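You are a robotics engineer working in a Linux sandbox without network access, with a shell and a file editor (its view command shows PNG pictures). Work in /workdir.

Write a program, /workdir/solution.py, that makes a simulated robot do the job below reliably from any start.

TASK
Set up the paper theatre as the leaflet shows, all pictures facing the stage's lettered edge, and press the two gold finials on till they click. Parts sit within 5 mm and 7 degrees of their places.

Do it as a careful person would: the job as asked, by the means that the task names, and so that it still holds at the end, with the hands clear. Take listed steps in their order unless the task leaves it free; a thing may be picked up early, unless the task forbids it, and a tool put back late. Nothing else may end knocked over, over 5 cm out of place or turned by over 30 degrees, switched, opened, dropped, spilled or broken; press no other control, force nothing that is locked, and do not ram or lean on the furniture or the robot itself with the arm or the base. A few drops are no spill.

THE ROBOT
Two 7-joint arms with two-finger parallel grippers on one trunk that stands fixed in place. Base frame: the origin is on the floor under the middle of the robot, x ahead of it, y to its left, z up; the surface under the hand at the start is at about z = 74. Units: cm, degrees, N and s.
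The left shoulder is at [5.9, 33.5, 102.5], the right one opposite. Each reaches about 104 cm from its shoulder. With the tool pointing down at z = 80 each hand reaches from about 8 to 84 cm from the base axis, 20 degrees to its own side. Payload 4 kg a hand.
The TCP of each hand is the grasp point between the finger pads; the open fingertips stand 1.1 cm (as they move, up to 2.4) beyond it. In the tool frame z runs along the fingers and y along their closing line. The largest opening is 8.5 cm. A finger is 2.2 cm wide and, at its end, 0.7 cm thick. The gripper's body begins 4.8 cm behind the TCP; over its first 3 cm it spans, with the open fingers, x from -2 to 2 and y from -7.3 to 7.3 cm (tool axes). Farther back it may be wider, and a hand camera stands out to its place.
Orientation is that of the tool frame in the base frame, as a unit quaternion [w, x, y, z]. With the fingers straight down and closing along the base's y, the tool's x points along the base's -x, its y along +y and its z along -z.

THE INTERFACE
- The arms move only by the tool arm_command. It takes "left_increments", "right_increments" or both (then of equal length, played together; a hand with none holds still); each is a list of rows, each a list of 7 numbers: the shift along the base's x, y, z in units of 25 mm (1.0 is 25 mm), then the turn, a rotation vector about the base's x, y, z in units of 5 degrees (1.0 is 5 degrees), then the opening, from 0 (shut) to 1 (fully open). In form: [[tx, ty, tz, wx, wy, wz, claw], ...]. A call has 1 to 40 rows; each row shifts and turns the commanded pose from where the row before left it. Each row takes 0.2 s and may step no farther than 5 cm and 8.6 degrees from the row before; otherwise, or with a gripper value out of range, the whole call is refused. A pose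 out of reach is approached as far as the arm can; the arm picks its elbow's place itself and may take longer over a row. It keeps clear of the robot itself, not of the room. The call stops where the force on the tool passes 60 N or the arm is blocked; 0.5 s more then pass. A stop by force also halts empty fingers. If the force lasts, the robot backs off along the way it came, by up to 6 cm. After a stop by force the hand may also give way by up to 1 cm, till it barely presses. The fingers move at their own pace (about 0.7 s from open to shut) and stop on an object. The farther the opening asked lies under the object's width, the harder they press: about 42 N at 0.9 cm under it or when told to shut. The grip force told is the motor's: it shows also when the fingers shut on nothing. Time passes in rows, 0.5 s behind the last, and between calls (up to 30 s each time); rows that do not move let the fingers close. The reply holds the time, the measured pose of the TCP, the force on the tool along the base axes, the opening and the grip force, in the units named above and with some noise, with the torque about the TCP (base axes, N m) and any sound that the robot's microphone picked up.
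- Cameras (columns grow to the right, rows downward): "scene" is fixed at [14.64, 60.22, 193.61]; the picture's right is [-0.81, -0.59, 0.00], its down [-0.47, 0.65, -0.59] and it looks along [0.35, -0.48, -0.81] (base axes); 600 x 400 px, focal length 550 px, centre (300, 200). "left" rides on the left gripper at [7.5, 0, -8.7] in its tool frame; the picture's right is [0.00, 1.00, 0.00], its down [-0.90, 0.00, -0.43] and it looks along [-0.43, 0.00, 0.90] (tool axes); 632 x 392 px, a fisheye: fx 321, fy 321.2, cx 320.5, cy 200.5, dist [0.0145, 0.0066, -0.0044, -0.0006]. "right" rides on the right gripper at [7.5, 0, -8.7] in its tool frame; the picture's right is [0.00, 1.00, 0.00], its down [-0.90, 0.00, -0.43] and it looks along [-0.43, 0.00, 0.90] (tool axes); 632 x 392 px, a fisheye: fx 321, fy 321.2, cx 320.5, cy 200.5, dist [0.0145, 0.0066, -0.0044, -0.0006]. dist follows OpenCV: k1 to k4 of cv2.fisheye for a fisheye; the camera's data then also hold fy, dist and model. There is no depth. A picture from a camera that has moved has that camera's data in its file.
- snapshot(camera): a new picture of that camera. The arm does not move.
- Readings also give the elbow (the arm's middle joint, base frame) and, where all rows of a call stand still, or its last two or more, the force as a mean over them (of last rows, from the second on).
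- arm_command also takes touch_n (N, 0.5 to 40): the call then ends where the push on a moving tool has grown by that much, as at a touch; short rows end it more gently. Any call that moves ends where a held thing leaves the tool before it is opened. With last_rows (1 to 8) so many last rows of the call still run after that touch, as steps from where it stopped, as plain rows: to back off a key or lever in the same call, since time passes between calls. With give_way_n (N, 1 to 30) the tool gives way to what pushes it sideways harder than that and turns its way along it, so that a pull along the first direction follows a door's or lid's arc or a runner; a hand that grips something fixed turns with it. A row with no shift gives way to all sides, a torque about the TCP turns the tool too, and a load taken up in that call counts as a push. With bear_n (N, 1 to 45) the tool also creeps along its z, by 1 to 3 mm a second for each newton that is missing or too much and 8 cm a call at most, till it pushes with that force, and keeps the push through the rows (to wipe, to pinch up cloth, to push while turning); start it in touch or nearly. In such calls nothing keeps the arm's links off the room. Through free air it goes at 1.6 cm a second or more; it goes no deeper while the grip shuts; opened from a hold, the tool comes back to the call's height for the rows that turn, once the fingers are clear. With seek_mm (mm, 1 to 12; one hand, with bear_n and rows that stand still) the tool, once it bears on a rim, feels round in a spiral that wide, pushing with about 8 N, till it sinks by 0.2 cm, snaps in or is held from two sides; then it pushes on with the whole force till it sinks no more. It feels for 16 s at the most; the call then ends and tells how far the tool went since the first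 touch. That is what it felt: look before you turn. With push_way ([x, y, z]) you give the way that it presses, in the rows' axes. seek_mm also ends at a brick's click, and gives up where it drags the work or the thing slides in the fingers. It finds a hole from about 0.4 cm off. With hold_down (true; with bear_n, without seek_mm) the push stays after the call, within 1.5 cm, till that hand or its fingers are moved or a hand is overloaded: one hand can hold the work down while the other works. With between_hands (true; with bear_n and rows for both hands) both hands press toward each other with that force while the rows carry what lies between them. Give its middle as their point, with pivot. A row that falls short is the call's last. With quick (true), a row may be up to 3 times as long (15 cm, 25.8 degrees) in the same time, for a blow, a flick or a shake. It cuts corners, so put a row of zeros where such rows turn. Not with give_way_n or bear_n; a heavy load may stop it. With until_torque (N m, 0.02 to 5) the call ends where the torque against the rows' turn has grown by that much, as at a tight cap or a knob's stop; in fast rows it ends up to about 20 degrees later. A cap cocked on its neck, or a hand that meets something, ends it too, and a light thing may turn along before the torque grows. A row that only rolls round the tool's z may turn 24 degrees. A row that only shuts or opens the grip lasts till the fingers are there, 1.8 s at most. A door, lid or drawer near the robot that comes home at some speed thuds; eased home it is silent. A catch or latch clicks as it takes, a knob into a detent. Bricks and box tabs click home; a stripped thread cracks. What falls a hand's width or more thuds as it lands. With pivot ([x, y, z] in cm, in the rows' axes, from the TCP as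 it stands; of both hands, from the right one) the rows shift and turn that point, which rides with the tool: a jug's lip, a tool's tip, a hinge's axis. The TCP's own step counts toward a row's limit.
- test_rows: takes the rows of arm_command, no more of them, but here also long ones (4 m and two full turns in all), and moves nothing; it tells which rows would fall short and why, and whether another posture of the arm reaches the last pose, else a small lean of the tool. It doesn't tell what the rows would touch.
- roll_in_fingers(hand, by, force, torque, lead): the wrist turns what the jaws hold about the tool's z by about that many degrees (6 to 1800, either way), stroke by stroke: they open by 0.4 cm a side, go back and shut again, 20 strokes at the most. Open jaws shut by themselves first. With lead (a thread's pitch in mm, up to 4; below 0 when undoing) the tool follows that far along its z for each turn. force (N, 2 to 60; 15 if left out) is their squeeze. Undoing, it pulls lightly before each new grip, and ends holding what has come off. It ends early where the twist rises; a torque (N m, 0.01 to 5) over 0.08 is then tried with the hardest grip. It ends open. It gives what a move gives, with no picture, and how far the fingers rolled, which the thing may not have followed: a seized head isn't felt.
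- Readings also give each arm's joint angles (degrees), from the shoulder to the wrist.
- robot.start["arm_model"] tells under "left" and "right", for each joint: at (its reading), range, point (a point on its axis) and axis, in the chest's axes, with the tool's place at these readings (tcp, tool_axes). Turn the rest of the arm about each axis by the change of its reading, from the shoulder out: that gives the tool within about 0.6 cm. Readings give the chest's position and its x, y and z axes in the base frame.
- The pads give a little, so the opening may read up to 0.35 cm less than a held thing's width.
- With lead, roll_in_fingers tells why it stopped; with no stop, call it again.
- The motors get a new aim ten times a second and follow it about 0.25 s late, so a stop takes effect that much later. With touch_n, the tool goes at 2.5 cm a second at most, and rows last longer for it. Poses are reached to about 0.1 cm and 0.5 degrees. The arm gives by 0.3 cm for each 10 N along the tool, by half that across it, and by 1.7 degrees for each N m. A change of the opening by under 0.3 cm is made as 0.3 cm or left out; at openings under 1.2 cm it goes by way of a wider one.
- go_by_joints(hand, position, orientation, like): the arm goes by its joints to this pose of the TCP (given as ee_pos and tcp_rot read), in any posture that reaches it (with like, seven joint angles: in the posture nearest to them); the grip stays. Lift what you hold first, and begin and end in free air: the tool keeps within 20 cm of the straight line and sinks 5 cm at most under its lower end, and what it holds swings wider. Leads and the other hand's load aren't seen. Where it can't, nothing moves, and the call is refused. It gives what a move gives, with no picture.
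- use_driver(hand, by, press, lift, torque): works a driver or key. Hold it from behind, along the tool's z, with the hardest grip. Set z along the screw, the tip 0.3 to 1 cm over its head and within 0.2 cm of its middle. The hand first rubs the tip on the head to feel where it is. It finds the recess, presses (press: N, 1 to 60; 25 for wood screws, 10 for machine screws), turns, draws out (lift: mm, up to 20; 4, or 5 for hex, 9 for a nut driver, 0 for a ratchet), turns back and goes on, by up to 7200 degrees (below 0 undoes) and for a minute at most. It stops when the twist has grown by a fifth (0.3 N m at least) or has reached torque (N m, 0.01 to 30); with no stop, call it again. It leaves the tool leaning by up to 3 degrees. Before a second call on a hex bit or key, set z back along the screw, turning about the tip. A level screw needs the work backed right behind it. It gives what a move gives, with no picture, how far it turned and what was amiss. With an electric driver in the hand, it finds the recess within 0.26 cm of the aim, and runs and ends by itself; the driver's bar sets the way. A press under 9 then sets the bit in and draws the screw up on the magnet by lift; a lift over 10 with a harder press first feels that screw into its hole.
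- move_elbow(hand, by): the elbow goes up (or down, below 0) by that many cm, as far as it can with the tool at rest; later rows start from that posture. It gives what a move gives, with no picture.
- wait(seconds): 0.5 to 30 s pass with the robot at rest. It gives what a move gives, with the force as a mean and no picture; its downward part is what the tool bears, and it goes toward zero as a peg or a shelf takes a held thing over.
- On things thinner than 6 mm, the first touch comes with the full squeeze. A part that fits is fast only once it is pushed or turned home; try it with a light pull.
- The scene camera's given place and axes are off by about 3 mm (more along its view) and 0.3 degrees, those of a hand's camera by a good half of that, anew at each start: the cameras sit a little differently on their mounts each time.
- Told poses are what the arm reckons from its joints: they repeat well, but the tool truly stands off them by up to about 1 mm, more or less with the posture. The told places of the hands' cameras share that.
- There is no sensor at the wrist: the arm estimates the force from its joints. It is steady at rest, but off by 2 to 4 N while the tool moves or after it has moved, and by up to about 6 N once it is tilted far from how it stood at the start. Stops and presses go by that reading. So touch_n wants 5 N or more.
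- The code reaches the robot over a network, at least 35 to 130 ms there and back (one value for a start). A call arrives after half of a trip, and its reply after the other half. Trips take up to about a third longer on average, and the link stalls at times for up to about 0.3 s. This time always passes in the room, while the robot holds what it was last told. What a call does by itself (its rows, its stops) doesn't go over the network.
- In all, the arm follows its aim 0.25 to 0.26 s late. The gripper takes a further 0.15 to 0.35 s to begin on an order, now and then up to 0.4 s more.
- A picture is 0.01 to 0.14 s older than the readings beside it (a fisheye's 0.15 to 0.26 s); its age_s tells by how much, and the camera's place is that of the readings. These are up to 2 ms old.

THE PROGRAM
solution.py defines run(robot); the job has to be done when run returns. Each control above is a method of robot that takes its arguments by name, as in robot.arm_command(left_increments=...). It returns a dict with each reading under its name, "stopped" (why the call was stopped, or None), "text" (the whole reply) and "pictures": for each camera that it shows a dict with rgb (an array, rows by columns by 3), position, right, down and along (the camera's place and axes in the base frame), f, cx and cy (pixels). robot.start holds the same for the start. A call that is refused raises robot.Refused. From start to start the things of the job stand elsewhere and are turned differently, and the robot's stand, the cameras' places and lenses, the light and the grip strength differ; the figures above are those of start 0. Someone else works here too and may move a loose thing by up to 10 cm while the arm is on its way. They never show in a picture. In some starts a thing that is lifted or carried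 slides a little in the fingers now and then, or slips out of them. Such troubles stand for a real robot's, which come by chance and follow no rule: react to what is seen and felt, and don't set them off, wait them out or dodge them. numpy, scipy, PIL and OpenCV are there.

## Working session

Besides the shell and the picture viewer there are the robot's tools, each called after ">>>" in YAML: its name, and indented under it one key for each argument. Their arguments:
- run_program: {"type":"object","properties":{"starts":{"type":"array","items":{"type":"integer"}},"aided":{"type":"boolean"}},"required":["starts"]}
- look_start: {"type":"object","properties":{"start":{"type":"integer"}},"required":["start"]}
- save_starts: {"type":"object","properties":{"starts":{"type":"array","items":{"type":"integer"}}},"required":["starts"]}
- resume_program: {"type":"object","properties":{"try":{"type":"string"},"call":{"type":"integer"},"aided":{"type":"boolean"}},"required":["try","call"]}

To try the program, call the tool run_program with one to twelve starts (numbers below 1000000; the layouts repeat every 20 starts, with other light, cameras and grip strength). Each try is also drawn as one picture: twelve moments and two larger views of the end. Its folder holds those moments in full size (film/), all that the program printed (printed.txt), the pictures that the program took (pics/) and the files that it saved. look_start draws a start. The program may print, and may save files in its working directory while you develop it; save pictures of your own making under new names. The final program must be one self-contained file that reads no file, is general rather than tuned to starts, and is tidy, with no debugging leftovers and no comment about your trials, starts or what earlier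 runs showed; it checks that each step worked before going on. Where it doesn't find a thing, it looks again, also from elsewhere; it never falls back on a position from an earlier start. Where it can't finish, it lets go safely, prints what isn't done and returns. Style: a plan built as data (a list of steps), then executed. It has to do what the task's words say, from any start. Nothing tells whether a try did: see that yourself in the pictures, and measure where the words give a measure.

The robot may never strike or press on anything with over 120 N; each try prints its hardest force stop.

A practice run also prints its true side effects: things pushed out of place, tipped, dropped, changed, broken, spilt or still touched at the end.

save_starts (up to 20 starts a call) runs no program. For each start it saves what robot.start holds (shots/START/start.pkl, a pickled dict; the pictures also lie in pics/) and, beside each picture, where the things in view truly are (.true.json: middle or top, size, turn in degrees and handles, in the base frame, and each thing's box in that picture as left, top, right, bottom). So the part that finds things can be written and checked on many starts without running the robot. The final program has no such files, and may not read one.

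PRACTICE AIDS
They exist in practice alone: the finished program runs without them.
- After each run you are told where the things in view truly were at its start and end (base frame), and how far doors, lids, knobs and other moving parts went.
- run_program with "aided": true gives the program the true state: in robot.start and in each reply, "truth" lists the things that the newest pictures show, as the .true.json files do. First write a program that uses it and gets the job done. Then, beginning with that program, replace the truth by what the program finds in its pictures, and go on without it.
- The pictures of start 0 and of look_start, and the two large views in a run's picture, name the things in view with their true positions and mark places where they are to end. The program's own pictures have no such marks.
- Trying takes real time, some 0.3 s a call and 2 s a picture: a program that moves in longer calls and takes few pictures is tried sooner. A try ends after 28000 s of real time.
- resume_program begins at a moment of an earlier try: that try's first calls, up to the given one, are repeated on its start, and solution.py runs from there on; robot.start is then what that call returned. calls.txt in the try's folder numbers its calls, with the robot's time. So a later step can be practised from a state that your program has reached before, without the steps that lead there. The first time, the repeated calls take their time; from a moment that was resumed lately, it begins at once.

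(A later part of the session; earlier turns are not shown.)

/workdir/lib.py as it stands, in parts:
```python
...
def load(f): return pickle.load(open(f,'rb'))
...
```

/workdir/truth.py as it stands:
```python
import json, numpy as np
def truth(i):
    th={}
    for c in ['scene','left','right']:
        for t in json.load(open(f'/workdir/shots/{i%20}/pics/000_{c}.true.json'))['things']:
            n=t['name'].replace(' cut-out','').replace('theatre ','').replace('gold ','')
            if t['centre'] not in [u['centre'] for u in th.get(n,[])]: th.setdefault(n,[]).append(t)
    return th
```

```bash
cd /workdir && cat src/f_looking.py && cat fake.py && cat both.sh
```

```text
# ---------------------------------------------------------------- looking

# From where a thing is best seen: the direction from it to the eye, and how far off.
Sight = namedtuple("Sight", "bearing elevation distance")
WORK_AREA = (36, 92, -56, 60)
SURVEYS = ({"left": (52, 17, 104, 0, 5, 0), "right": (52, -19, 104, 0, 5, 0)},
           {"left": (46, 36, 106, -15, 10, 0), "right": (48, -6, 106, 0, 10, 0)},
           {"left": (48, 6, 106, 0, 10, 0), "right": (46, -36, 106, 15, 10, 0)})


def front_of(pose):
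    """The bearing toward which a part's picture faces."""
    return yaw_of(pose) - 90


def toward_arm(arm, pose):
    """The bearing from a pose to the arm's shoulder."""
    x, y, _ = arm.chain.shoulder - pose[:3, 3]
    return np.degrees(np.arctan2(y, x))


def outlooks(rig, arm, thing, pose, sight, near):
    """Tool poses from which the hand's camera would see a thing well: the best, and likest to near, first."""
    screens = rig.scene.screens(thing) + rig.other(arm).bulk(thing)
    own, near, target = Gripper.at(arm.opening).boxes, aim_of(near), apply(pose, thing.focus)

    @cache
    def seen_from(swerve, rise, farther):
        way = turn(2, sight.bearing + swerve) @ turn(1, -min(sight.elevation + rise, 88))
        eye = target + (sight.distance + farther) * way[:3, 0]
        points = apply(pose, thing.edges(apply(inverse(pose), eye)).points)
        some = points[::len(points) // 40 + 1]
        return eye, some[~screens.hide(eye, some)], len(points) / max(len(some), 1), len(points)

    def cost(option):
        swerve, rise, farther, spin, tilt = option
        return abs(swerve) / 300 + abs(rise) / 200 + farther / 80 + abs(spin) / 600 + abs(tilt - 0.5 * near[4]) / 500

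    waiting, whole = [], max(seen_from(0, 0, 0)[3], 1)
    options = product((0, -20, 20, -40, 40), (0, 12, -12, 24), (0, 5, 11),
                      (0, -30, 30, -60, 60, -90, 90, -135, 135, 180), (0, 20, -20, 40, -40))
    for index, option in enumerate(sorted(options, key=cost)):
        while waiting and waiting[0][0] <= cost(option):
            yield heappop(waiting)[2]
        eye, points, weight, _ = seen_from(*option[:3])
        tool = tool_pose((0, 0, 0, near[3] + option[3], option[4], 0))
        tool[:3, 3] = eye - (tool @ arm.camera)[:3, 3]
        if len(points) and arm.chain.spare(tool) > 1.5 and arm.chain.ease(tool) > 8:
            camera = Camera(arm.lens, tool @ arm.camera, own.moved(tool))
            share = min(1.0, weight * (camera.sees(points) & camera.frames(camera.project(points), 25)).sum() / whole)
            if share > 0.3:
                heappush(waiting, (cost(option) + 0.7 * (1 - share), index, tool))
    while waiting:
        yield heappop(waiting)[2]


def look_at(rig, arm, thing, sight, near=None, pose=None):
    """Takes the hand to where it sees the thing, and gives its view."""
    obstacles = rig.obstacles(arm)
    tools = outlooks(rig, arm, thing, thing.pose if pose is None else pose, sight, arm.tool if near is None else near)
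    for tool in islice((tool for tool in tools if obstacles.clearance(tool, arm.opening) > 1.0), 25):
        route = rig.route(arm, tool)
        if route is not None:
            rig.follow(arm, route[0])
            return rig.snapshot(arm)
    raise Trouble(f"the {arm.hand} hand can't get a view of the {thing.name}")


def dressed(scene, slab):
    """The edges of a slab together with those of the parts on it, as a function of the eye."""
    riders = scene.riders(slab)

    def edges(eye):
        sets = []
        for thing, local in [(slab, np.eye(4))] + [(part, part.local) for part in riders]:
            own = thing.edges(apply(inverse(local), eye)).moved(local)
            others = sum((part.boxes.moved(part.local) for part in riders if part is not thing),
                         Boxes() if thing is slab else slab.boxes.moved(shift(z=-0.2)))
            sets.append(own.only(~others.hide(eye, own.points)))
        return Edges.joined(sets)

    return edges


def around(pose, shifts, turns):
    return np.array([pose @ placed(x, y, 0, yaw) for yaw, x, y in product(turns, shifts, shifts)])


def find_slabs(scene, views):
    """Searches the whole table for the stage and the boards, which it tells apart by what stands on them."""
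    found = {}
    for kind in ([scene.stage], scene.boards):
        rim, rated = partial(slab_edges, kind[0].size, kind[0].to_table), []
        for pose in sweep_level(views, rim(50 * UP), kind[0].top, WORK_AREA, range(0, 180, 3)):
            near = around(pose, np.arange(-2.4, 2.5, 0.4), range(-4, 5, 2))
            fit = fit_pose(rim, near[match_poses(rim, near, views, 0.4).argmax()], views, (1, 1, 0, 0, 0, 3), (0.6, 0.3))
            for slab, flip in product(kind if fit.count > 25 else (), (0, 180)):
                whole = fit_pose(dressed(scene, slab), fit.pose @ turn(2, flip), views, (0.5, 0.5, 0, 0, 0, 1), (0.3, 0.15))
                stayed = slab.pose is not None and gap(whole.pose, slab.pose)[0] < 15 and gap(whole.pose, slab.pose)[1] < 60
                if whole.share > 0.25:
                    rated.append((whole.share * whole.count * (3 if stayed else 1), slab, whole.pose))
        for _, slab, pose in sorted(rated, key=lambda entry: -entry[0]):
            if slab not in found and all(gap(pose, other)[0] > 20 for other in found.values()):
                found[slab] = pose
    return found


def find_room(scene, views):
    """Finds the leaflet, and the right wall by the end of the green table top."""
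    poses = [placed(x, y, TABLE_Z, yaw) for x, y, yaw
             in product(np.arange(75, 97, 1.5), np.arange(-21, 22, 1.5), range(-105, -74, 3))]
    scores = match_poses(scene.leaflet.edges, poses, views, 1.0, most=60)
    fit = fit_pose(scene.leaflet.edges, poses[scores.argmax()], views, (2, 2, 0, 0, 0, 4), (1.2, 0.6, 0.3))
    if scores.max() > 0.35 and fit.share > 0.3:
        scene.leaflet.put(fit.pose)
    end = Edges.line((40, 0, 0), (95, 0, 0), (0, -1, 0), (0, 1, 0.3), 0.0, spacing=1.0)
    poses = [shift(0, y, TABLE_Z) for y in np.arange(-74, -50, 0.5)]
    scores = match_poses(lambda eye: end, poses, views, 1.2, scene.screens())
    if scores.max() > 0.4:
        scene.wall = poses[scores.argmax()][1, 3] + 0.5


def gold_balls(scene, view, screens):
    """The gold balls that one view shows lying about: (how sure, middle)."""
    _, reddish, yellowish = np.moveaxis(view.tones, -1, 0)
    gold = np.clip((yellowish - 0.9) / 0.5, 0, 1) * np.clip((0.95 - np.abs(reddish - 0.6)) / 0.3, 0, 1)
    gold = cv2.GaussianBlur(gold.astype(np.float32), (0, 0), 1.5)
    spots = np.stack(np.meshgrid(np.arange(25, 105, 0.4), np.arange(-68, 68, 0.4), 0), -1).reshape(-1, 3)
    spots[:, 2] = scene.ground(spots) + BALL_RADIUS
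    spots = spots[sample(gold, view.project(spots))[:, 0] > 0.3]
    spots = spots[view.sees(spots + 0.5 * UP) & ~screens.hide(view.eye, spots + 0.5 * UP, 0.4)]
    if not len(spots):
        return []
    toward = unit(view.eye - spots)
    first, angle = unit(np.cross(toward, (0.6, 0.8, 0.01)))[:, None], np.arange(12)[:, None] * np.pi / 6
    ring = np.cos(angle) * first + np.sin(angle) * np.cross(toward[:, None], first)
    inside, outside = (sample(gold, view.project(spots[:, None] + radius * ring))[..., 0].mean(1) for radius in (0.75, 1.7))
    scores, balls = inside - outside, []
    while scores.max() > 0.3:
        best = scores.argmax()
        fit = fit_pose(Finial.ball, shift(*spots[best]), [view], (0.5, 0.5, 0.3, 0, 0, 0), (0.5, 0.25), screens)
        if fit.share > 0.4 and fit.count > 9:
            balls.append((scores[best] * fit.count, fit.pose[:3, 3]))
        scores[norm(np.cross(spots - spots[best], toward[best])) < 2.0] = 0
    return balls


def spot_finials(rig, views):
    """Notes where the loose finials lie; one that isn't in sight stays where it was last seen."""
    scene, held = rig.scene, [arm.load for arm in rig.arms.values()]
    loose = [part for part in map(scene.parts.get, FINIALS) if part.base is not scene.stage and part not in held]
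    screens = scene.screens(*loose) + (Boxes() if scene.leaflet.pose is None else bulk_of([scene.leaflet]))
    seen = sorted((ball for view in views for ball in gold_balls(scene, view, screens)), key=lambda ball: -ball[0])
    hidden = [part.pose[:3, 3] for part in loose if part.pose is not None
              and not any(view.sees(part.pose[None, :3, 3] + 0.5 * UP, screens)[0] for view in views)]
    balls = []
    for ball in [middle for _, middle in seen] + hidden:
        if len(balls) < len(loose) and all(norm(ball - other) > 2.1 for other in balls):
            balls.append(ball)
    for part in loose:
        if part.pose is not None:
            balls.sort(key=lambda ball: norm(ball - part.pose[:3, 3]))
        part.put(shift(*balls.pop(0)) if balls else None)


def survey(rig):
    """Looks over the table from above, from further places as long as something is missing."""
    views, arms = [], [arm for arm in rig.arms.values() if arm.load is None]
    for arm in rig.arms.values():
        if arm not in arms:
            rig.rest(arm)
    for aims in SURVEYS:
        for arm in sorted(arms, key=lambda arm: -abs(aims[arm.hand][1])):
            rig.go(arm, *(shift(z=rise) @ tool_pose(aims[arm.hand]) for rise in (0, 5)))
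            rig.set_opening(arm, 8.5)
        views += [rig.snapshot(arm) for arm in arms]
        found = find_slabs(rig.scene, views)
        if len(found) == len(rig.scene.slabs):
            for slab, pose in found.items():
                slab.put(pose)
            find_room(rig.scene, views + [rig.view(rig.robot.snapshot(camera="scene")["pictures"]["scene"])])
            return spot_finials(rig, views)
    raise Trouble("the stage and the two boards aren't all to be seen")


def calibrate(rig, hand):
    """Learns how the hand's camera sits on its mount, by seeing the stage from four sides."""
    arm, stage, side = rig.arms[hand], rig.scene.stage, 1 if hand == "left" else -1
    rig.rest(rig.other(arm))
    rig.set_opening(arm, 8.5)
    views = []
    for quarter, (x, y) in enumerate(((-8, 7), (0, -2), (-5, 7), (0, -2))):
        aims = [(*stage.pose[:3, 3] + (x, side * y, height), side * 90 * quarter, 0, 0) for height in (13, 18, 24)]
        rig.go(arm, *(arm.chain.drawn_in(tool_pose(aim), 2.0) for aim in aims))
        views.append(rig.snapshot(arm))
    edges = dressed(rig.scene, stage)
    fits = [fit_pose(edges, stage.pose @ turn(2, flip), views, (1, 1, 0, 0, 0, 3), (0.6, 0.3)) for flip in (0, 180)]
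    mount, fit = fit_mount(edges, max(fits, key=lambda fit: fit.count).pose, views, arm.mount)
    if fit.share < 0.45:
        raise Trouble("the stage isn't where it was seen")
    arm.mount = mount
    stage.put(fit.pose)


def track(rig, slab, view, *held):
    """Takes the slab's pose anew from a close view."""
    screens = rig.scene.screens(slab, *rig.scene.riders(slab)) + sum(held, Boxes())
    fit = fit_pose(dressed(rig.scene, slab), slab.pose, [view], (0.5, 0.5, 0, 0, 0, 1), (0.5, 0.25, 0.1), screens)
    if fit.share < 0.3 or fit.count < 20:
        raise Trouble(f"the {slab.name} isn't where it was seen")
    slab.put(fit.pose)


def check_unmoved(rig, part, view):
    """Makes sure that a part, or the board that carries it, is still where it was seen."""
    scene, board = rig.scene, part.base
    thing, edges = (part, part.edges) if board is None else (board, dressed(scene, board))
    fit = fit_pose(edges, thing.pose, [view], (0.5, 0.5, 0, 0, 0, 0), screens=scene.screens(thing, *scene.riders(thing)))
    if fit.expected > 12 and (fit.share < 0.25 or gap(fit.pose, thing.pose)[0] > 0.4):
        raise Trouble(f"the {thing.name} has moved")


def measure(rig, part, views, guess, leeway):
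    """The part's pose near a guess, or None if it isn't seen there."""
    fit = fit_pose(part.edges, guess, views, leeway, screens=rig.scene.screens(part))
    return fit.pose if fit.share > 0.35 and fit.count > 15 else None


def measure_finial(rig, part, views, middle):
    """The pose of a finial whose ball is near this point, whichever way it is turned; None if there is none."""
    screens = rig.scene.screens(part)
    ball = fit_pose(part.ball, shift(*middle), views, (0.4, 0.4, 0.4, 0, 0, 0), (0.6, 0.3), screens).pose
    turns = [ball @ turn(2, 137.5 * index) @ turn(1, np.degrees(np.arccos(1 - (index + 0.5) / 60))) for index in range(120)]
    scores = np.array([match_poses(part.edges, [pose], views, 0.1, screens)[0] for pose in turns])
    fits = [fit_pose(part.edges, turns[index], views, (0.2, 0.2, 0.2, 10, 10, 0), (0.3, 0.15, 0.1), screens)
            for index in np.argsort(-scores)[:4]]
    best = max(fits, key=lambda fit: fit.share * fit.count)
    upright = shift(*ball[:2, 3], rig.scene.ground(ball[None, :3, 3])[0] + BALL_HEIGHT)
    if abs(upright[2, 3] - ball[2, 3]) < 0.3 or best.pose[2, 2] > 0.8:
        standing = fit_pose(part.edges, upright, views, part.leeway, (0.3, 0.15, 0.1), screens)
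        best = standing if best.pose[2, 2] > 0.8 or standing.share > best.share - 0.05 else best
    return best.pose if best.share > 0.5 and best.count > 15 else None


def measure_peg(part, view, place):
    """A finial's place, by its peg."""
    near = around(place, np.arange(-0.9, 0.91, 0.1), (0,))
    fit = fit_pose(part.peg, near[match_poses(part.peg, near, [view], 0.1).argmax()], [view], part.leeway, (0.2, 0.1))
    if fit.share < 0.5:
        raise Trouble(f"the peg for the {part.name} isn't to be seen")
    return fit.pose
"""Offline planning test: a kinematic robot, truth instead of vision."""
import sys, glob, pickle, time, traceback
sys.path.insert(0,'/workdir')
from truth import truth
for f in sorted(glob.glob('/workdir/src/[a-h]_*.py')): exec(compile(open(f).read(),f,'exec'))
np.set_printoptions(precision=1,suppress=True,linewidth=200)
WALLS={4:-57,11:-57.5,14:-59,17:-60,3:-61,1:-62,13:-61,7:-61}
class Fake:
    class Refused(Exception): pass
    def __init__(s,i):
        s.start=pickle.load(open(f'/workdir/shots/{i}/start.pkl','rb')); s.r={k:v for k,v in s.start.items() if k not in('pictures',)}
        s.ch={h:Chain(s.start['arm_model'][h],pose_from_axes(s.start['chest position'],s.start['chest axes'])) for h in HANDS}
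        s.P={h:pose_of(s.r[h+'_ee_pos'],s.r[h+'_tcp_rot']) for h in HANDS}; s.q={h:np.radians(s.r[h+'_joint angles']) for h in HANDS}
        s.t=0; s.thick=0.3; s.snaps=0
    def arm_command(s,**kw):
        for h in HANDS:
            rows=kw.get(h+'_increments')
            if rows is None: continue
            assert 1<=len(rows)<=40
            for r in rows:
                r=np.array(r); assert norm(r[:3])<=2 and norm(r[3:6])*5<=8.6 and 0<=r[6]<=1
                P=nudge([0,0,0,*r[3:6]*5])@s.P[h]; P[:3,3]=s.P[h][:3,3]+r[:3]*2.5; s.P[h]=P
                q,_=s.ch[h].follow(s.q[h],P)
                if q is None: print('   !! IK fail',h,aim_of(P))
                else: s.q[h]=q
                s.t+=max(.2,norm(r[:3]) if 'touch_n' in kw else 0)
            if abs(rows[-1][6]*8.5-s.r[h+'_opening'])>.5 and len(rows)==1: s.t+=.8
            s.r[h+'_ee_pos']=list(s.P[h][:3,3]); s.r[h+'_tcp_rot']=list(np.roll(Rotation.from_matrix(s.P[h][:3,:3]).as_quat(),1))
            s.r[h+'_joint angles']=list(np.degrees(s.q[h])); s.r[h+'_opening']=max(rows[-1][6]*8.5,s.thick)
        s.t+=.6; return dict(s.r,heard='snap' if kw.get('bear_n',0)>20 else None)
    def move_elbow(s,hand,by):
        c=s.ch[hand]; q=s.q[hand]; z0=c.forward(q)[1][3,2]
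        for _ in range(200):
            tool,pl,ax=c.forward(q)
            if pl[3,2]>=z0+by: break
            J=np.concatenate([np.cross(ax,(tool[:3,3]-pl)/100),ax],1).T; n=np.linalg.svd(J)[2][-1]
            n=n*np.sign(c.forward(q+n*.01)[1][3,2]-pl[3,2]); q2=c.follow(q+n*.03,s.P[hand])[0]
            if c.room(q2)<1: break
            q=q2
        s.q[hand]=q; s.r[hand+'_joint angles']=list(np.degrees(q)); s.t+=2; s.elb=getattr(s,'elb',0)+1; return dict(s.r)
    def snapshot(s,camera): s.snaps+=1; return {'pictures':{camera:s.start['pictures'][camera]}}
def true_scene(scene,i):
    T=truth(i); st=T['stage'][0]; out={scene.stage:placed(*st['centre'][:2],77,st['yaw'])}
    for b,n,o in ((scene.boards[0],'toadstool',(4,-11)),(scene.boards[1],'snail',(-8.5,-8))):
        t=T[n][0]; out[b]=placed(*t['centre'][:2],75.6,t['yaw'])@shift(-o[0],-o[1])
    return out
_room,_fit=find_room,fit_pose
def install(i):
    G=globals()
    G['find_slabs']=lambda scene,views:true_scene(scene,i)
    def fr(scene,views):
        G['fit_pose']=_fit; _room(scene,views); G['fit_pose']=lambda e,pose,*a,**k:Fit(pose,100,100)
        scene.wall=WALLS.get(i,-63)+.5
        if scene.leaflet.pose is None: print('no leaflet')
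    G['find_room']=fr
    G['fit_pose']=lambda e,pose,*a,**k:Fit(pose,100,100)
    FIN=[]
    for t in truth(i)['finial']:
        b=np.radians(t['yaw']); FIN.append(shift(*t['centre'][:2],(75.6 if t['centre'][2]>76 else 74)+(1.5 if t['tilt']==0 else 1.09))@turn(2,np.random.RandomState(i+len(FIN)+SEED).uniform(0,360))@turn(1,t['tilt']))
    done=set()
    def spot(rig,views):
        for n,p in zip(FINIALS,FIN):
            if n not in done: done.add(n); rig.scene.parts[n].put(p)
    G['spot_finials']=spot
    G['measure_finial']=lambda rig,part,views,m: part.pose if part.pose is not None else rig.arms['right'].tool@rig.arms['right'].carried
    G['log']=lambda *a:None
    G['fit_mount']=lambda e,pose,v,m:(m,Fit(pose,100,100))
_shut=pick_up
def pick_up(rig,arm,part,hold):
    rig.robot.thick=part.thickness; _shut(rig,arm,part,hold); rig.robot.info=f"take {aim_of(hold.take)} grip z{hold.grip[2,3]:.1f} spare {arm.chain.spare(hold.take):.1f} room {rig.obstacles(arm).clearance(hold.take,part.thickness+PLAY):.2f}"
_let=let_go
def let_go(rig,arm,base):
    rig.robot.info+=f" | put {aim_of(arm.tool)} spare {arm.chain.spare(arm.tool):.1f} room {rig.obstacles(arm).clearance(arm.tool,arm.load.thickness+PLAY):.2f} J {np.degrees(arm.joints).round()}"; rig.robot.thick=.3; _let(rig,arm,base)
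_lay=set_down
def set_down(rig,arm):
    rig.robot.lays=getattr(rig.robot,'lays',0)+1; p=arm.load; a=aim_of(arm.tool); t0=np.degrees(np.arccos((arm.tool@arm.carried)[2,2])); _lay(rig,arm)
    t1=np.degrees(np.arccos(np.clip(p.pose[2,2],-1,1))); print("   lay",a,t0.round(),"->",aim_of(arm.tool),t1.round(),'J',np.degrees(arm.joints).round())
    b=np.degrees(np.arctan2(p.pose[1,2],p.pose[0,2]))
    p.put(shift(*p.pose[:2,3],77.1) if t1<20 else shift(*p.pose[:2,3],76.6)@turn(2,b+np.random.uniform(-15,15))@turn(1,95))
measure_peg=lambda part,view,place:place
Finial.in_fingers=Post.in_fingers=lambda s,v,p:p
import os
SEED=int(os.environ.get('SEED',0)); FIRST=int(os.environ.get('FIRST',0))
def trial(i,verbose):
    install(i); R=Fake(i); rig=Rig(R); t0=time.time(); bad=[]
    for k,(action,*a) in enumerate(PLAN):
        if 2<k<FIRST:
            if len(a)>1: p=rig.scene.parts[a[1]]; p.put(rig.scene.place_of(p),rig.scene.stage)
            continue
        t=time.time(); R.info=''
        try: action(rig,*a)
        except Trouble as e:
            bad.append(f'{a}: {e}'); print('   TROUBLE',a,e,R.info)
            if len(a)>1:
                rig.arms[a[0]].load=None; p=rig.scene.parts[a[1]]; p.put(rig.scene.place_of(p),rig.scene.stage); R.thick=.3
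        if verbose: print(f'{R.t:5.0f} cpu {time.time()-t:4.1f}',action.__name__[:4],*a,R.info)
    print(f'start {i}: robot {R.t:.0f} s, cpu {time.time()-t0:.0f} s, snaps {R.snaps} elbows {getattr(R,"elb",0)} lays {getattr(R,"lays",0)}',bad,flush=True)
if __name__=='__main__':
    for i in sys.argv[2:]: trial(int(i),sys.argv[1]=='v')
#!/bin/bash
# both.sh v|q : fake planning on all 20 layouts, two processes
cd /workdir; export OMP_NUM_THREADS=1
python3 fake.py $1 0 1 2 3 4 5 6 7 8 9 > tmp/o1.txt 2>&1 &
python3 fake.py $1 10 11 12 13 14 15 16 17 18 19 > tmp/o2.txt 2>&1; wait; cat tmp/o1.txt tmp/o2.txt
```

```bash
cd /workdir && grep -v '^    "' src/d_parts.py | cut -c1-170 | sed -n 1,420p
```

```text
# ---------------------------------------------------------------- the kit

TABLE_Z = 74.0
TAB = 1.2                       # how deep a tab or a post's foot sits in a board
STAGE_SIZE, BOARD_SIZE = (29.0, 20.5, 3.0), (26.0, 30.0, 1.6)
POST_RADIUS, PEG_RADIUS, POST_SHOULDER, POST_HEIGHT, POST_DEPTH = 0.7, 0.4, 16.8, 19.0, 2.2
POST_X, POST_Y = 12.5, -7.85    # the post holes in the stage, along its lettered edge
BAR = (13.8, 1.0, 1.0)          # half length, half width and thickness of the arch's bar
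BAND = (15.57, 16.0)            # the gold band round a post
TIP_RADIUS, CHAMFER = 0.225, 0.25
BALL_RADIUS, BALL_HEIGHT = 1.09, 1.5
COLLAR_RADIUS, NECK_RADIUS, COLLAR_HEIGHT, SOCKET_RADIUS = 0.85, 0.75, 0.7, 0.42

CREAM, WHITE, GRASS, LEAF = (205, 195, 170), (200, 198, 188), (95, 135, 55), (65, 120, 60)
RED, BROWN, YELLOW, PINK = (175, 58, 46), (115, 75, 45), (205, 170, 35), (200, 85, 140)
PURPLE, FIR, SKY, SAND = (100, 50, 125), (45, 100, 80), (110, 145, 170), (205, 178, 125)
BRIGHTER, DARKER = (1, 0, 0), (-1, 0, 0)
FROM_RED, TO_RED, FROM_GOLD = (0.3, -1, -0.35), (-0.3, 1, -0.3), (0, -0.35, -1)


def oval(x, z, across, up, angle=0.0, arc=360):
    steps = np.radians(np.linspace(0, arc, 33))[:32 if arc == 360 else 33]
    flat = np.stack([across * np.cos(steps), up * np.sin(steps)], 1)
    return flat @ turn(2, angle)[:2, :2].T + (x, z)


def dome(x, z, across, up):
    return oval(x, z, across, up, arc=180)


def panel(x0, x1, z0, z1):
    return np.array([(x0, z0), (x1, z0), (x1, z1), (x0, z1)], float)


def gable(half, z0, z1):
    return np.array([(-half, z0), (half, z0), (0, z1)], float)


def petals(colour, z, count, radius, length, width):
    angles = 90 + np.arange(count) * 360 / count
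    return [(colour, oval(radius * np.cos(np.radians(a)), z + radius * np.sin(np.radians(a)), length, width, a))
            for a in angles]


TUFT = [(GRASS, dome(0, 1.3, 2.2, 0.9))]
STALK = TUFT + [(LEAF, panel(-0.27, 0.27, 2.2, 5.0))] + [(LEAF, oval(1.12 * s, 3.2, 1.27, 0.5, 33 * s)) for s in (-1, 1)]

# What each cut-out shows, back to front, and the point (x, z) of it that fingers take.
PICTURES = {
                 ((110, 140, 65), dome(-4.3, 1.3, 6.3, 4.0)), (GRASS, dome(4.8, 1.3, 5.8, 3.0)),
                 (YELLOW, oval(0, 13.1, 1.5, 1.5)), (WHITE, oval(-6.2, 13.35, 2.4, 0.8)),
                 (WHITE, oval(-6.6, 13.95, 1.2, 0.8)), (WHITE, oval(6.0, 13.5, 2.4, 0.8)),
                 (WHITE, oval(5.6, 14.1, 1.2, 0.8))],
                  + [(RED, oval(x, z, 0.42, 0.42)) for x, z in ((0, 8.7), (-1.4, 7.9), (1, 7.1), (1.6, 9.5), (-0.8, 10.5))],
                ((55, 90, 125), panel(-0.65, 0.65, 1.3, 3.95)), ((200, 190, 130), panel(-1.9, -0.7, 4.55, 6.0)),
                ((200, 190, 130), panel(0.7, 1.9, 4.55, 6.0)), ((200, 190, 130), oval(0, 7.8, 0.5, 0.5))],
                        (FIR, gable(2.35, 5.35, 10.1)), (FIR, gable(1.7, 7.95, 12.5))],
             + [(PURPLE, oval(0, 6.55, 1.0, 2.0))],
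              (SAND, oval(2.1, 2.7, 0.62, 1.25, -12))],
                 + [(WHITE, oval(x, z, 0.3, 0.3)) for x, z in ((-1.4, 3.7), (1.4, 3.7), (0, 4.5), (-0.1, 3.4))],
}
HANDLES = {"backdrop": (0, 13.6), "apple tree": (0, 9.6), "cottage": (0, 7.0), "fir tree": (0, 9.3),
           "pink flower": (0, 6.4), "tulip": (0, 6.5), "sunflower": (0, 6.4), "snail": (-0.3, 3.4),
           "toadstool": (0, 3.3), "arch": (0, 2.7)}

# Where the kit's two boards carry their parts: (x, y, z, yaw) on each board's top.
BOARDS = {
                      "sunflower": (-3, -4, -TAB), "tulip": (7.5, -4, -TAB), "toadstool": (4, -11, -TAB)},
                   "first post": (0.5, 3.5, -TAB), "second post": (0.5, 10.5, -TAB), "arch": (8.3, 0, 1.2, -90)},
}
RAILS = Boxes.spanning((5.8, 10.8, -8.5, -7.5, 0, 1.2), (5.8, 10.8, 7.5, 8.5, 0, 1.2))

# The stage's slots, (x, y) on its top with the lettered edge toward -y, as the leaflet fills them.
SLOTS = {"backdrop": (0, 8.15), "apple tree": (-7.2, 4.35), "cottage": (0, 4.35), "fir tree": (7.2, 4.35),
         "pink flower": (-6.8, -0.05), "tulip": (0, -0.05), "sunflower": (6.8, -0.05),
         "snail": (-4.2, -4.65), "toadstool": (4.2, -4.65)}
POSTS, FINIALS = ("first post", "second post"), ("first finial", "second finial")
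PLACES = {name: shift(x, y, -TAB) for name, (x, y) in SLOTS.items()}
PLACES["arch"] = shift(0, POST_Y, POST_SHOULDER - POST_DEPTH)
for post, finial, side in zip(POSTS, FINIALS, (1, -1)):
    PLACES[post] = shift(side * POST_X, POST_Y, -POST_DEPTH)
    PLACES[finial] = raised(PLACES[post], POST_SHOULDER + BAR[2] + BALL_HEIGHT)


def tab_half(name):
    return 8.0 if name == "backdrop" else 1.5


def slab_edges(size, to_table, eye):
    sides = []
    for outward in np.array([(1, 0, 0), (0, 1, 0), (-1, 0, 0), (0, -1, 0)], float):
        middle, along = outward * size / 2, np.cross(UP, outward) * size / 2
        shown = (eye - middle) @ outward / norm(eye - middle) * size[2] > 0.12
        sides.append(Edges.line(middle - along, middle + along, outward,
                                DARKER if shown else to_table, 1.0 if shown else 0.4, spacing=0.7))
    return Edges.joined(sides)


def slot_edges(x, y, half):
    return Edges.joined([Edges.line((x - half + 0.2, y + 0.19 * s, -0.08), (x + half - 0.2, y + 0.19 * s, -0.08),
                                    (0, s, 0), BRIGHTER, spacing=0.7 if half > 2 else 0.35) for s in (-1, 1)]
                        + [Edges.of([(x + half * s, y, -0.08)] * 2, (0, 1, 0), (s, 0, 0), BRIGHTER) for s in (-1, 1)])


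STAGE_HOLLOWS = Edges.joined([slot_edges(x, y, tab_half(name) + 0.05) for name, (x, y) in SLOTS.items()]
                             + [Edges.ring((s * POST_X, POST_Y, -0.08), 0.75, BRIGHTER) for s in (-1, 1)])
WOOD_TO_TABLE, GREY_TO_TABLE = (-0.3, -0.45, -0.5), (-0.2, -0.25, 0.0)


def cylinder_edges(radius, z0, z1, eye, step, trust=1.0, spacing=0.3, taper=0.0):
    toward = unit(eye * (1, 1, 0))
    back = np.clip((radius - taper * (eye[2] - z0) / (z1 - z0)) / max(norm(eye[:2]), 1e-3), -0.9, 0.9)
    sides = [back * toward + s * np.sqrt(1 - back ** 2) * np.cross(UP, toward) for s in (-1, 1)]
    return Edges.joined([Edges.line(radius * side + z0 * UP, (radius - taper) * side + z1 * UP, side, step, trust, spacing)
                         for side in sides])


def arc_edges(z, radius, toward, outward, step, trust=1.0):
    ring = Edges.ring(z * UP, radius, step, trust, 24)
    return ring._replace(outward=0 * ring.outward + outward).only(ring.outward @ unit(toward * (1, 1, 0)) > 0.45)


def ball_edges(middle, radius, eye, step, trust=1.0, count=28):
    toward = unit(eye - middle)
    back = radius / norm(eye - middle)
    first = unit(np.cross(toward, (0.6, 0.8, 0.01)))
    angle = np.arange(count)[:, None] * 2 * np.pi / count
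    around = np.cos(angle) * first + np.sin(angle) * np.cross(toward, first)
    outward = back * toward + np.sqrt(1 - back ** 2) * around
    return Edges.of(middle + radius * outward, np.cross(toward, around), around, step, trust)


class Thing:

    def __init__(self, name, boxes, points):
        self.name, self.boxes, self.points = name, boxes, points
        self.base, self.local = None, None

    @property
    def pose(self):
        if self.base is None:
            return self.local
        return None if self.base.pose is None else self.base.pose @ self.local

    def put(self, pose, base=None):
        """Notes where it is; with a base it rides along when that is seen to have moved."""
        self.base, self.local = base, pose if base is None else inverse(base.pose) @ pose


class Leaflet(Thing):

    def __init__(self):
        lean = turn(0, -32)
        super().__init__("leaflet", Boxes.spanning((-21.5, 21.5, -0.5, 12, 0, 30.5)).moved(lean), np.zeros((0, 3)))
        corners = np.array([(-21, 0, 0), (21, 0, 0), (21, 0, 29.7), (-21, 0, 29.7)])
        self.rim = Edges.joined([Edges.line(start, end, np.cross((0, 1, 0), end - start), DARKER, spacing=1.0)
                                 for start, end in zip(corners, np.roll(corners, -1, 0))]).moved(lean)

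    def edges(self, eye):
        return self.rim


class Slab(Thing):

    def __init__(self, name, size, to_table, hollows=None, extras=Boxes()):
        x, y, z = size
        boxes = Boxes.spanning((-x / 2, x / 2, -y / 2, y / 2, -z, 0)) + extras
        super().__init__(name, boxes, boxes.outline(1.5))
        self.size, self.to_table, self.hollows = np.array(size), to_table, hollows
        self.top, self.focus = TABLE_Z + z, np.zeros(3)

    def edges(self, eye):
        rim = slab_edges(self.size, self.to_table, eye)
        return rim if self.hollows is None else Edges.joined([rim, self.hollows])


def grip_at(x, z, beyond, flip, tilt, thickness):
    return tool_pose((x, 0, z, flip, tilt, 0)) @ shift(z=beyond - fingertip(thickness))


class Part(Thing):

    It offers grips (tool poses in its frame, with their merit) and variants (turns of it that change nothing
    or next to nothing, with their cost). Its leeway is how far it may stand off its place; depth is how far
    it goes into that place, and slack how much of that may be missing when it is let go.

    slack, pecks = 0.25, ((0.2, 0), (-0.2, 0), (0, 0.2), (0, -0.2))

    def waiting(self, put):
        """Where the tool waits, to look, before it goes to this pose."""
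        return raised(put, self.depth + 1)

    def in_fingers(self, view, pose):
        """Its pose, corrected by as much as the camera of the hand that holds it can see."""
        return pose


class CutOut(Part):

    thickness, depth, leeway, scale = 0.3, TAB, (0.2, 0.1, 0.03, 2.0, 0.3, 0.3), 50

    def __init__(self, name, extras=Boxes()):
        self.layers, (x, z) = PICTURES[name], HANDLES[name]
        if name in SLOTS:
            self.layers = [(CREAM, panel(-tab_half(name) + 0.1, tab_half(name) - 0.1, 0.1, 1.3))] + self.layers
        self.paint = np.full((18 * self.scale, 24 * self.scale), -1, np.int32)
        for index, (_, shape) in enumerate(self.layers):
            cv2.fillPoly(self.paint, [self._cells(shape)], index)
        filled = cv2.dilate((self.paint >= 0).astype(np.uint8), np.ones((9, 9), np.uint8))
        rim = np.concatenate(cv2.findContours(filled, cv2.RETR_EXTERNAL, cv2.CHAIN_APPROX_NONE)[0])[::20, 0]
        inner = np.argwhere(filled[::self.scale, ::self.scale])[:, ::-1] * self.scale
        flat = np.concatenate([rim, inner]) / self.scale - (12, 1)
        low, high = flat.min(0), flat.max(0)
        super().__init__(name, Boxes.spanning((low[0], high[0], -0.15, 0.15, low[1], high[1])) + extras,
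                         np.concatenate([np.insert(flat, 1, 0, 1), extras.outline(0.7)]))
        self.face = Edges.joined([self._layer_edges(index) for index in range(len(self.layers))])
        self.focus = np.array([0, 0, 0.6 * high[1]])
        self.variants = [(shift(z=TAB) @ turn(0, np.clip(lean, -2, 2)) @ shift(z=z - TAB)
                          @ turn(0, lean - np.clip(lean, -2, 2)) @ shift(z=-z), abs(lean))
                         for lean in (0, -2, 2, -3.5, 3.5, -5, 5, -7, 7)]
        grips = [(grip_at(x, z, beyond, flip, tilt, self.thickness), tilt)
                 for beyond, flip, tilt in product((1.7, 1.1, 0.5, -0.1, -0.7), (0, 180), range(-40, 41, 10))]
        self.grips = [(grip, min(self._covered(grip), 6) / 2 - abs(tilt) / 25) for grip, tilt in grips
                      if self._covered(grip) > 2.3 and self._clears(grip, extras)]

    def _cells(self, flat):
        return np.round((np.asarray(flat) + (12, 1)) * self.scale).astype(np.int32)

    def layer_at(self, flat):
        cells = np.clip(self._cells(flat), 0, np.array(self.paint.shape[::-1]) - 1)
        return self.paint[cells[..., 1], cells[..., 0]]

    def _covered(self, grip):
        """How many square cm of the picture a pad covers."""
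        x, z = np.meshgrid(np.arange(-1, 1.1, 0.2), fingertip(self.thickness) - np.arange(0.1, 3.7, 0.2))
        return 0.04 * (self.layer_at(apply(grip, np.stack([x, 0 * x, z], -1))[..., ::2]) >= 0).sum()

    def _clears(self, grip, extras):
        gripper = Gripper.at(self.thickness)
        return min(gripper.body.distance(apply(inverse(grip), self.points)),
                   extras.distance(apply(grip, gripper.points))) > 0.35

    def _layer_edges(self, index):
        """The edges of one coloured shape where it lies on top and stands out against what is beside it."""
        shape = self.layers[index][1]
        closed = np.concatenate([shape, shape[:1]])
        run = np.concatenate([[0], np.cumsum(norm(np.diff(closed, axis=0)))])
        spots = np.arange(0.13, run[-1], 0.6 if run[-1] > 20 else 0.28)
        flat = np.stack([np.interp(spots, run, closed[:, i]) for i in (0, 1)], 1)
        along = unit(np.diff(closed, axis=0))[np.searchsorted(run, spots) - 1]
        outward = along[:, ::-1] * (1, -1)
        colours = tones([colour for colour, _ in self.layers] + [CREAM])
        step = colours[self.layer_at(flat + 0.1 * outward)] - colours[index]
        keep = (self.layer_at(flat - 0.06 * outward) == index) & (norm(step) > 0.35)
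        return Edges.of(np.insert(flat, 1, -0.15, 1), np.insert(along, 1, 0, 1), np.insert(outward, 1, 0, 1),
                        step, 0.8).only(keep)

    def edges(self, eye):
        """The picture's edges, if the eye is far enough in front of it."""
        return self.face.only(unit(eye - self.face.points)[:, 1] < -0.22)


class Arch(CutOut):

    depth, leeway, pecks = POST_HEIGHT - POST_SHOULDER, (0.6, 0.6, 0.03, 1.0, 0.1, 2.0), ()

    def __init__(self):
        x, y, z = BAR
        super().__init__("arch", Boxes.spanning((-x, x, -y, y, 0, z)))
        self.focus, self.variants = np.array([0, 0, z]), [(np.eye(4), 0)]

    def edges(self, eye):
        """The crest's picture, the holes and the bar's outline."""
        x, y, z = BAR
        sets = [super().edges(eye)]
        if unit(eye)[2] > 0.3:
            sets += [Edges.ring((s * POST_X, 0, z), 0.46, (1, 0.3, 0), count=12) for s in (-1, 1)]
        for outward in np.array([(1, 0, 0), (0, 1, 0), (-1, 0, 0), (0, -1, 0)], float):
            middle, along = outward * BAR, np.cross(UP, outward) * BAR
            near = (eye - middle) @ outward > 0
            level = 0 if near == (eye[2] > z / 2) else z
            side = Edges.line(middle - along + level * UP, middle + along + level * UP, outward + (2 * level - z) * UP,
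                              FROM_RED, 0.4, 0.6 if outward[1] else 0.25)
            behind_crest = outward[1] and not near
            sets.append(side.only(np.abs(side.points[:, 0]) > (11 if behind_crest else -1)))
        return Edges.joined(sets)


class Post(Part):

    thickness, depth, leeway, slack = 2 * POST_RADIUS, POST_DEPTH, (0.1, 0.1, 0.03, 2.0, 2.0, 0), 0.6
    variants = [(turn(2, spin), 0) for spin in range(0, 360, 20)]

    def __init__(self, name):
        rings = [Edges.ring(z * UP, POST_RADIUS if z < POST_SHOULDER else PEG_RADIUS, BRIGHTER, count=6).points
                 for z in np.linspace(0, POST_HEIGHT, 22)]
        super().__init__(name, Boxes.spanning((-0.7, 0.7, -0.7, 0.7, 0, POST_SHOULDER),
                                              (-0.4, 0.4, -0.4, 0.4, POST_SHOULDER, POST_HEIGHT)), np.concatenate(rings))
        self.focus = np.array([0, 0, 12.0])
        self.grips = [(grip_at(0, POST_SHOULDER - 1.9, 1.8, 0, tilt, self.thickness), 3 - abs(tilt) / 25)
                      for tilt in (0, -15, 15, 30)]

    @staticmethod
    def band(eye):
        return Edges.joined([arc_edges(z, POST_RADIUS, eye, s * UP, TO_RED, 0.5) for z, s in zip(BAND, (-1, 1))])

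    def edges(self, eye):
        return Edges.joined([cylinder_edges(POST_RADIUS, 0.3, BAND[0] - 0.2, eye, FROM_RED, 0.5, 0.4), self.band(eye)])

    def in_fingers(self, view, pose):
        slides = [pose @ shift(z=z) for z in np.arange(-3, 2, 0.04)]
        scores = match_poses(self.band, slides, [view])
        return slides[scores.argmax()] if scores.max() > 0.5 else pose


class Finial(Part):

    thickness, depth, slack, focus = 2 * BALL_RADIUS, POST_HEIGHT - POST_SHOULDER - BAR[2], 0.65, np.zeros(3)
    leeway, pecks = (0.4, 0.4, 0.03, 0, 0, 0), ((0.28, 0), (-0.28, 0), (0, 0.25), (0, -0.25), (0.55, 0), (-0.55, 0))
    variants = [(turn(2, spin), 0) for spin in range(0, 360, 15)]

    def __init__(self, name):
        rings = [Edges.ring(z * UP, np.sqrt(BALL_RADIUS ** 2 - z ** 2), BRIGHTER, count=10).points
                 for z in (-0.55, 0, 0.55, 0.9, 1.09)]
        rings.append(Edges.ring(-BALL_HEIGHT * UP, COLLAR_RADIUS, BRIGHTER, count=10).points)
        super().__init__(name, Boxes.spanning((-0.8, 0.8, -0.8, 0.8, -BALL_HEIGHT, 0.8)), np.concatenate(rings))

    def waiting(self, put):
        """So far behind the peg that the ball doesn't hide it."""
        ahead = put[:3, :3] @ (0.81, 0, 0.59)
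        return shift(*-(2.6 + 3.1 * ahead[2]) / max(norm(ahead[:2]) ** 2, 0.25) * ahead[:2]) @ super().waiting(put)

    def in_fingers(self, view, pose):
        """The ball is seen to slide across the line of sight only."""
        x, y, z = apply(inverse(pose), view.eye)
        sight = turn(2, np.degrees(np.arctan2(y, x))) @ turn(1, np.degrees(np.arctan2(np.hypot(x, y), z)))
        fit = fit_pose(self.ball, pose @ sight, [view], self.leeway)
        return fit.pose @ inverse(sight) if fit.share > 0.4 else pose

    def peg(self, eye):
        """The outline of its peg against the arch's bar, as seen from above."""
        tip = self.depth - BALL_HEIGHT
        steep = eye[2] - tip > norm(eye[:2]) * CHAMFER / (PEG_RADIUS - TIP_RADIUS)
        near = Edges.ring(-BALL_HEIGHT * UP, PEG_RADIUS, TO_RED, 0.2, 24)
        far = Edges.ring((tip - CHAMFER * steep) * UP, PEG_RADIUS if steep else TIP_RADIUS, TO_RED, 0.2, 24)
        edges = Edges.joined([near.only(near.outward @ eye > 0), far.only(far.outward @ eye <= 0),
                              cylinder_edges(PEG_RADIUS, -BALL_HEIGHT, tip - CHAMFER, eye, TO_RED, 0.2, 0.15)])
        rays = edges.points - eye
        behind = eye + rays * (-BALL_HEIGHT - eye[2]) / rays[:, 2:]
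        return edges._replace(step=edges.step * (np.abs(behind[:, :2]) < (1.2, 0.9)).all(1, keepdims=True))

    @staticmethod
    def ball(eye):
        return ball_edges(np.zeros(3), BALL_RADIUS, eye, FROM_GOLD, 0.0)

    @staticmethod
    def _behind_collar(eye, points):
        rays = unit(points - eye)
        rise = np.where(np.abs(rays[:, 2:]) < 1e-6, 1e-6, rays[:, 2:])
        levels = np.linspace(-BALL_HEIGHT - 0.03, COLLAR_HEIGHT - BALL_HEIGHT, 8)
        return np.any([norm((eye + rays * (z - eye[2]) / rise)[:, :2]) < COLLAR_RADIUS for z in levels], 0)

    def edges(self, eye):
        """The outline of ball and collar against what lies behind them, and the socket's mouth."""
        ball = self.ball(eye)
        ball = ball.only(~self._behind_collar(eye, ball.points) & (ball.points[:, 2] > -0.7))
        mouth = -BALL_HEIGHT * UP
        rim = Edges.ring(mouth, COLLAR_RADIUS, FROM_GOLD, 0.0, 28)
        rim = rim.only((((eye - rim.points) * rim.outward).sum(1) > 0) != (eye[2] < mouth[2]))
        collar = Edges.joined([rim._replace(outward=rim.outward - UP),
                               cylinder_edges(COLLAR_RADIUS, mouth[2], mouth[2] + COLLAR_HEIGHT, eye, FROM_GOLD, 0.0, 0.12,
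                                              COLLAR_RADIUS - NECK_RADIUS)])
        collar = collar.only(norm(np.cross(unit(collar.points - eye), eye)) > BALL_RADIUS + 0.06)
        socket = Edges.ring(mouth + 0.06 * UP, SOCKET_RADIUS, BRIGHTER, count=12)
        return Edges.joined([ball, collar, socket.only(np.full(12, unit(eye - mouth)[2] < -0.5))])
```

```bash
cd /workdir; python3 -c "
import pickle
s=pickle.load(open('shots/0/start.pkl','rb')); print(s['arm_model']['right']['range'])
for i in range(20):
    s=pickle.load(open(f'shots/{i}/start.pkl','rb')); print(i, s['chest position'], end='; ')
"; cat lib.py | head -60
```

```text
[[-175.0, 175.0], [-126.0, 126.0], [-175.0, 175.0], [2.0, 145.0], [-175.0, 175.0], [-117.0, 117.0], [-175.0, 175.0]]
0 [0.0, 0.01, 102.48]; 1 [-0.0, 0.01, 102.49]; 2 [-0.0, -0.01, 102.46]; 3 [-0.01, -0.0, 102.48]; 4 [-0.01, -0.01, 102.48]; 5 [-0.02, -0.0, 102.49]; 6 [-0.0, 0.0, 102.48]; 7 [-0.0, 0.0, 102.49]; 8 [-0.0, -0.01, 102.49]; 9 [0.01, -0.02, 102.48]; 10 [-0.02, 0.01, 102.48]; 11 [-0.01, -0.0, 102.48]; 12 [-0.02, -0.0, 102.47]; 13 [-0.0, -0.0, 102.49]; 14 [0.0, 0.01, 102.47]; 15 [0.01, 0.01, 102.49]; 16 [0.0, -0.02, 102.49]; 17 [-0.01, -0.0, 102.49]; 18 [0.02, 0.01, 102.45]; 19 [-0.01, -0.0, 102.49]; """Loads the sources for offline tests."""
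import sys, glob, pickle, time
sys.path.insert(0,'/workdir')
from truth import truth
for f in sorted(glob.glob('/workdir/src/[a-h]_*.py')): exec(compile(open(f).read(),f,'exec'))
np.set_printoptions(precision=2,suppress=True,linewidth=200)
def load(f): return pickle.load(open(f,'rb'))
def draw(v,edges,im=None,k=2,col=(255,255,0)):
    if im is None: im=cv2.resize(np.ascontiguousarray(v.lens['rgb'][:,:,::-1]),None,fx=k,fy=k,interpolation=cv2.INTER_CUBIC)
    if edges is not None and len(edges.points):
        e=edges.only(v.sees(edges.points))
        for u in v.project(e.points): cv2.circle(im,(int((u[0]+.5)*k),int((u[1]+.5)*k)),1,col,-1)
    return im
def true_scene(scene,i):
    T=truth(i); st=T['stage'][0]; out={scene.stage:placed(*st['centre'][:2],77,st['yaw'])}
    for b,n,o in ((scene.boards[0],'toadstool',(4,-11)),(scene.boards[1],'snail',(-8.5,-8))):
        t=T[n][0]; out[b]=placed(*t['centre'][:2],75.6,t['yaw'])@shift(-o[0],-o[1])
    return out
class Dummy:
    def __init__(s,i): s.start=load(f'/workdir/shots/{i}/start.pkl')
exec(open('/workdir/src/z_debug.py').read().split("def state_of")[1].split("class Spy")[0].join(["def state_of",""]))
_rigs={}
def snap(run,call):
    """(rig as it was, view, truth) of a saved snapshot"""
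    if run not in _rigs:
        class D: start=load(f'/workdir/runs/{run}/first.pkl')
        _rigs[run]=Rig(D)
    rig=_rigs[run]; d=load(f'/workdir/runs/{run}/s{call:04d}.pkl'); restore(rig,d['state'])
    v=rig.view(d['picture'],rig.arms[d['camera']].mount if d['camera']!='scene' else np.zeros(6))
    return rig,v,d['truth']
def calls(run): return sorted(int(f[-8:-4]) for f in glob.glob(f'/workdir/runs/{run}/s[0-9]*.pkl'))
def ortho(v,c,half,s,up=UP,step=.5,g=.7):
    """picture around point c on the plane facing the eye"""
    from cam import grid,gamma
    d=unit(c-v.eye); ex=unit(np.cross(d,up)); ey=np.cross(ex,d)
    u,w=np.meshgrid(np.arange(-half[0],half[0],1/s),np.arange(half[1],-half[1],-1/s))
    px=v.project(c+u[...,None]*ex+w[...,None]*ey).astype(np.float32)
    im=gamma(cv2.remap(np.ascontiguousarray(v.lens['rgb'][:,:,::-1]),px[...,0],px[...,1],cv2.INTER_CUBIC),g)
    return grid(im,(-half[0],half[0]),(-half[1],half[1]),s,step) if step else im
def sheet(ims,cols,f='/workdir/tmp/a.png'):
    h=max(i.shape[0] for i in ims); w=max(i.shape[1] for i in ims)
    ims=[cv2.copyMakeBorder(i,0,h-i.shape[0],0,w-i.shape[1],0) for i in ims]; ims+=[ims[0]*0]*(-len(ims)%cols)
    cv2.imwrite(f,np.vstack([np.hstack(ims[k:k+cols]) for k in range(0,len(ims),cols)]))
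```

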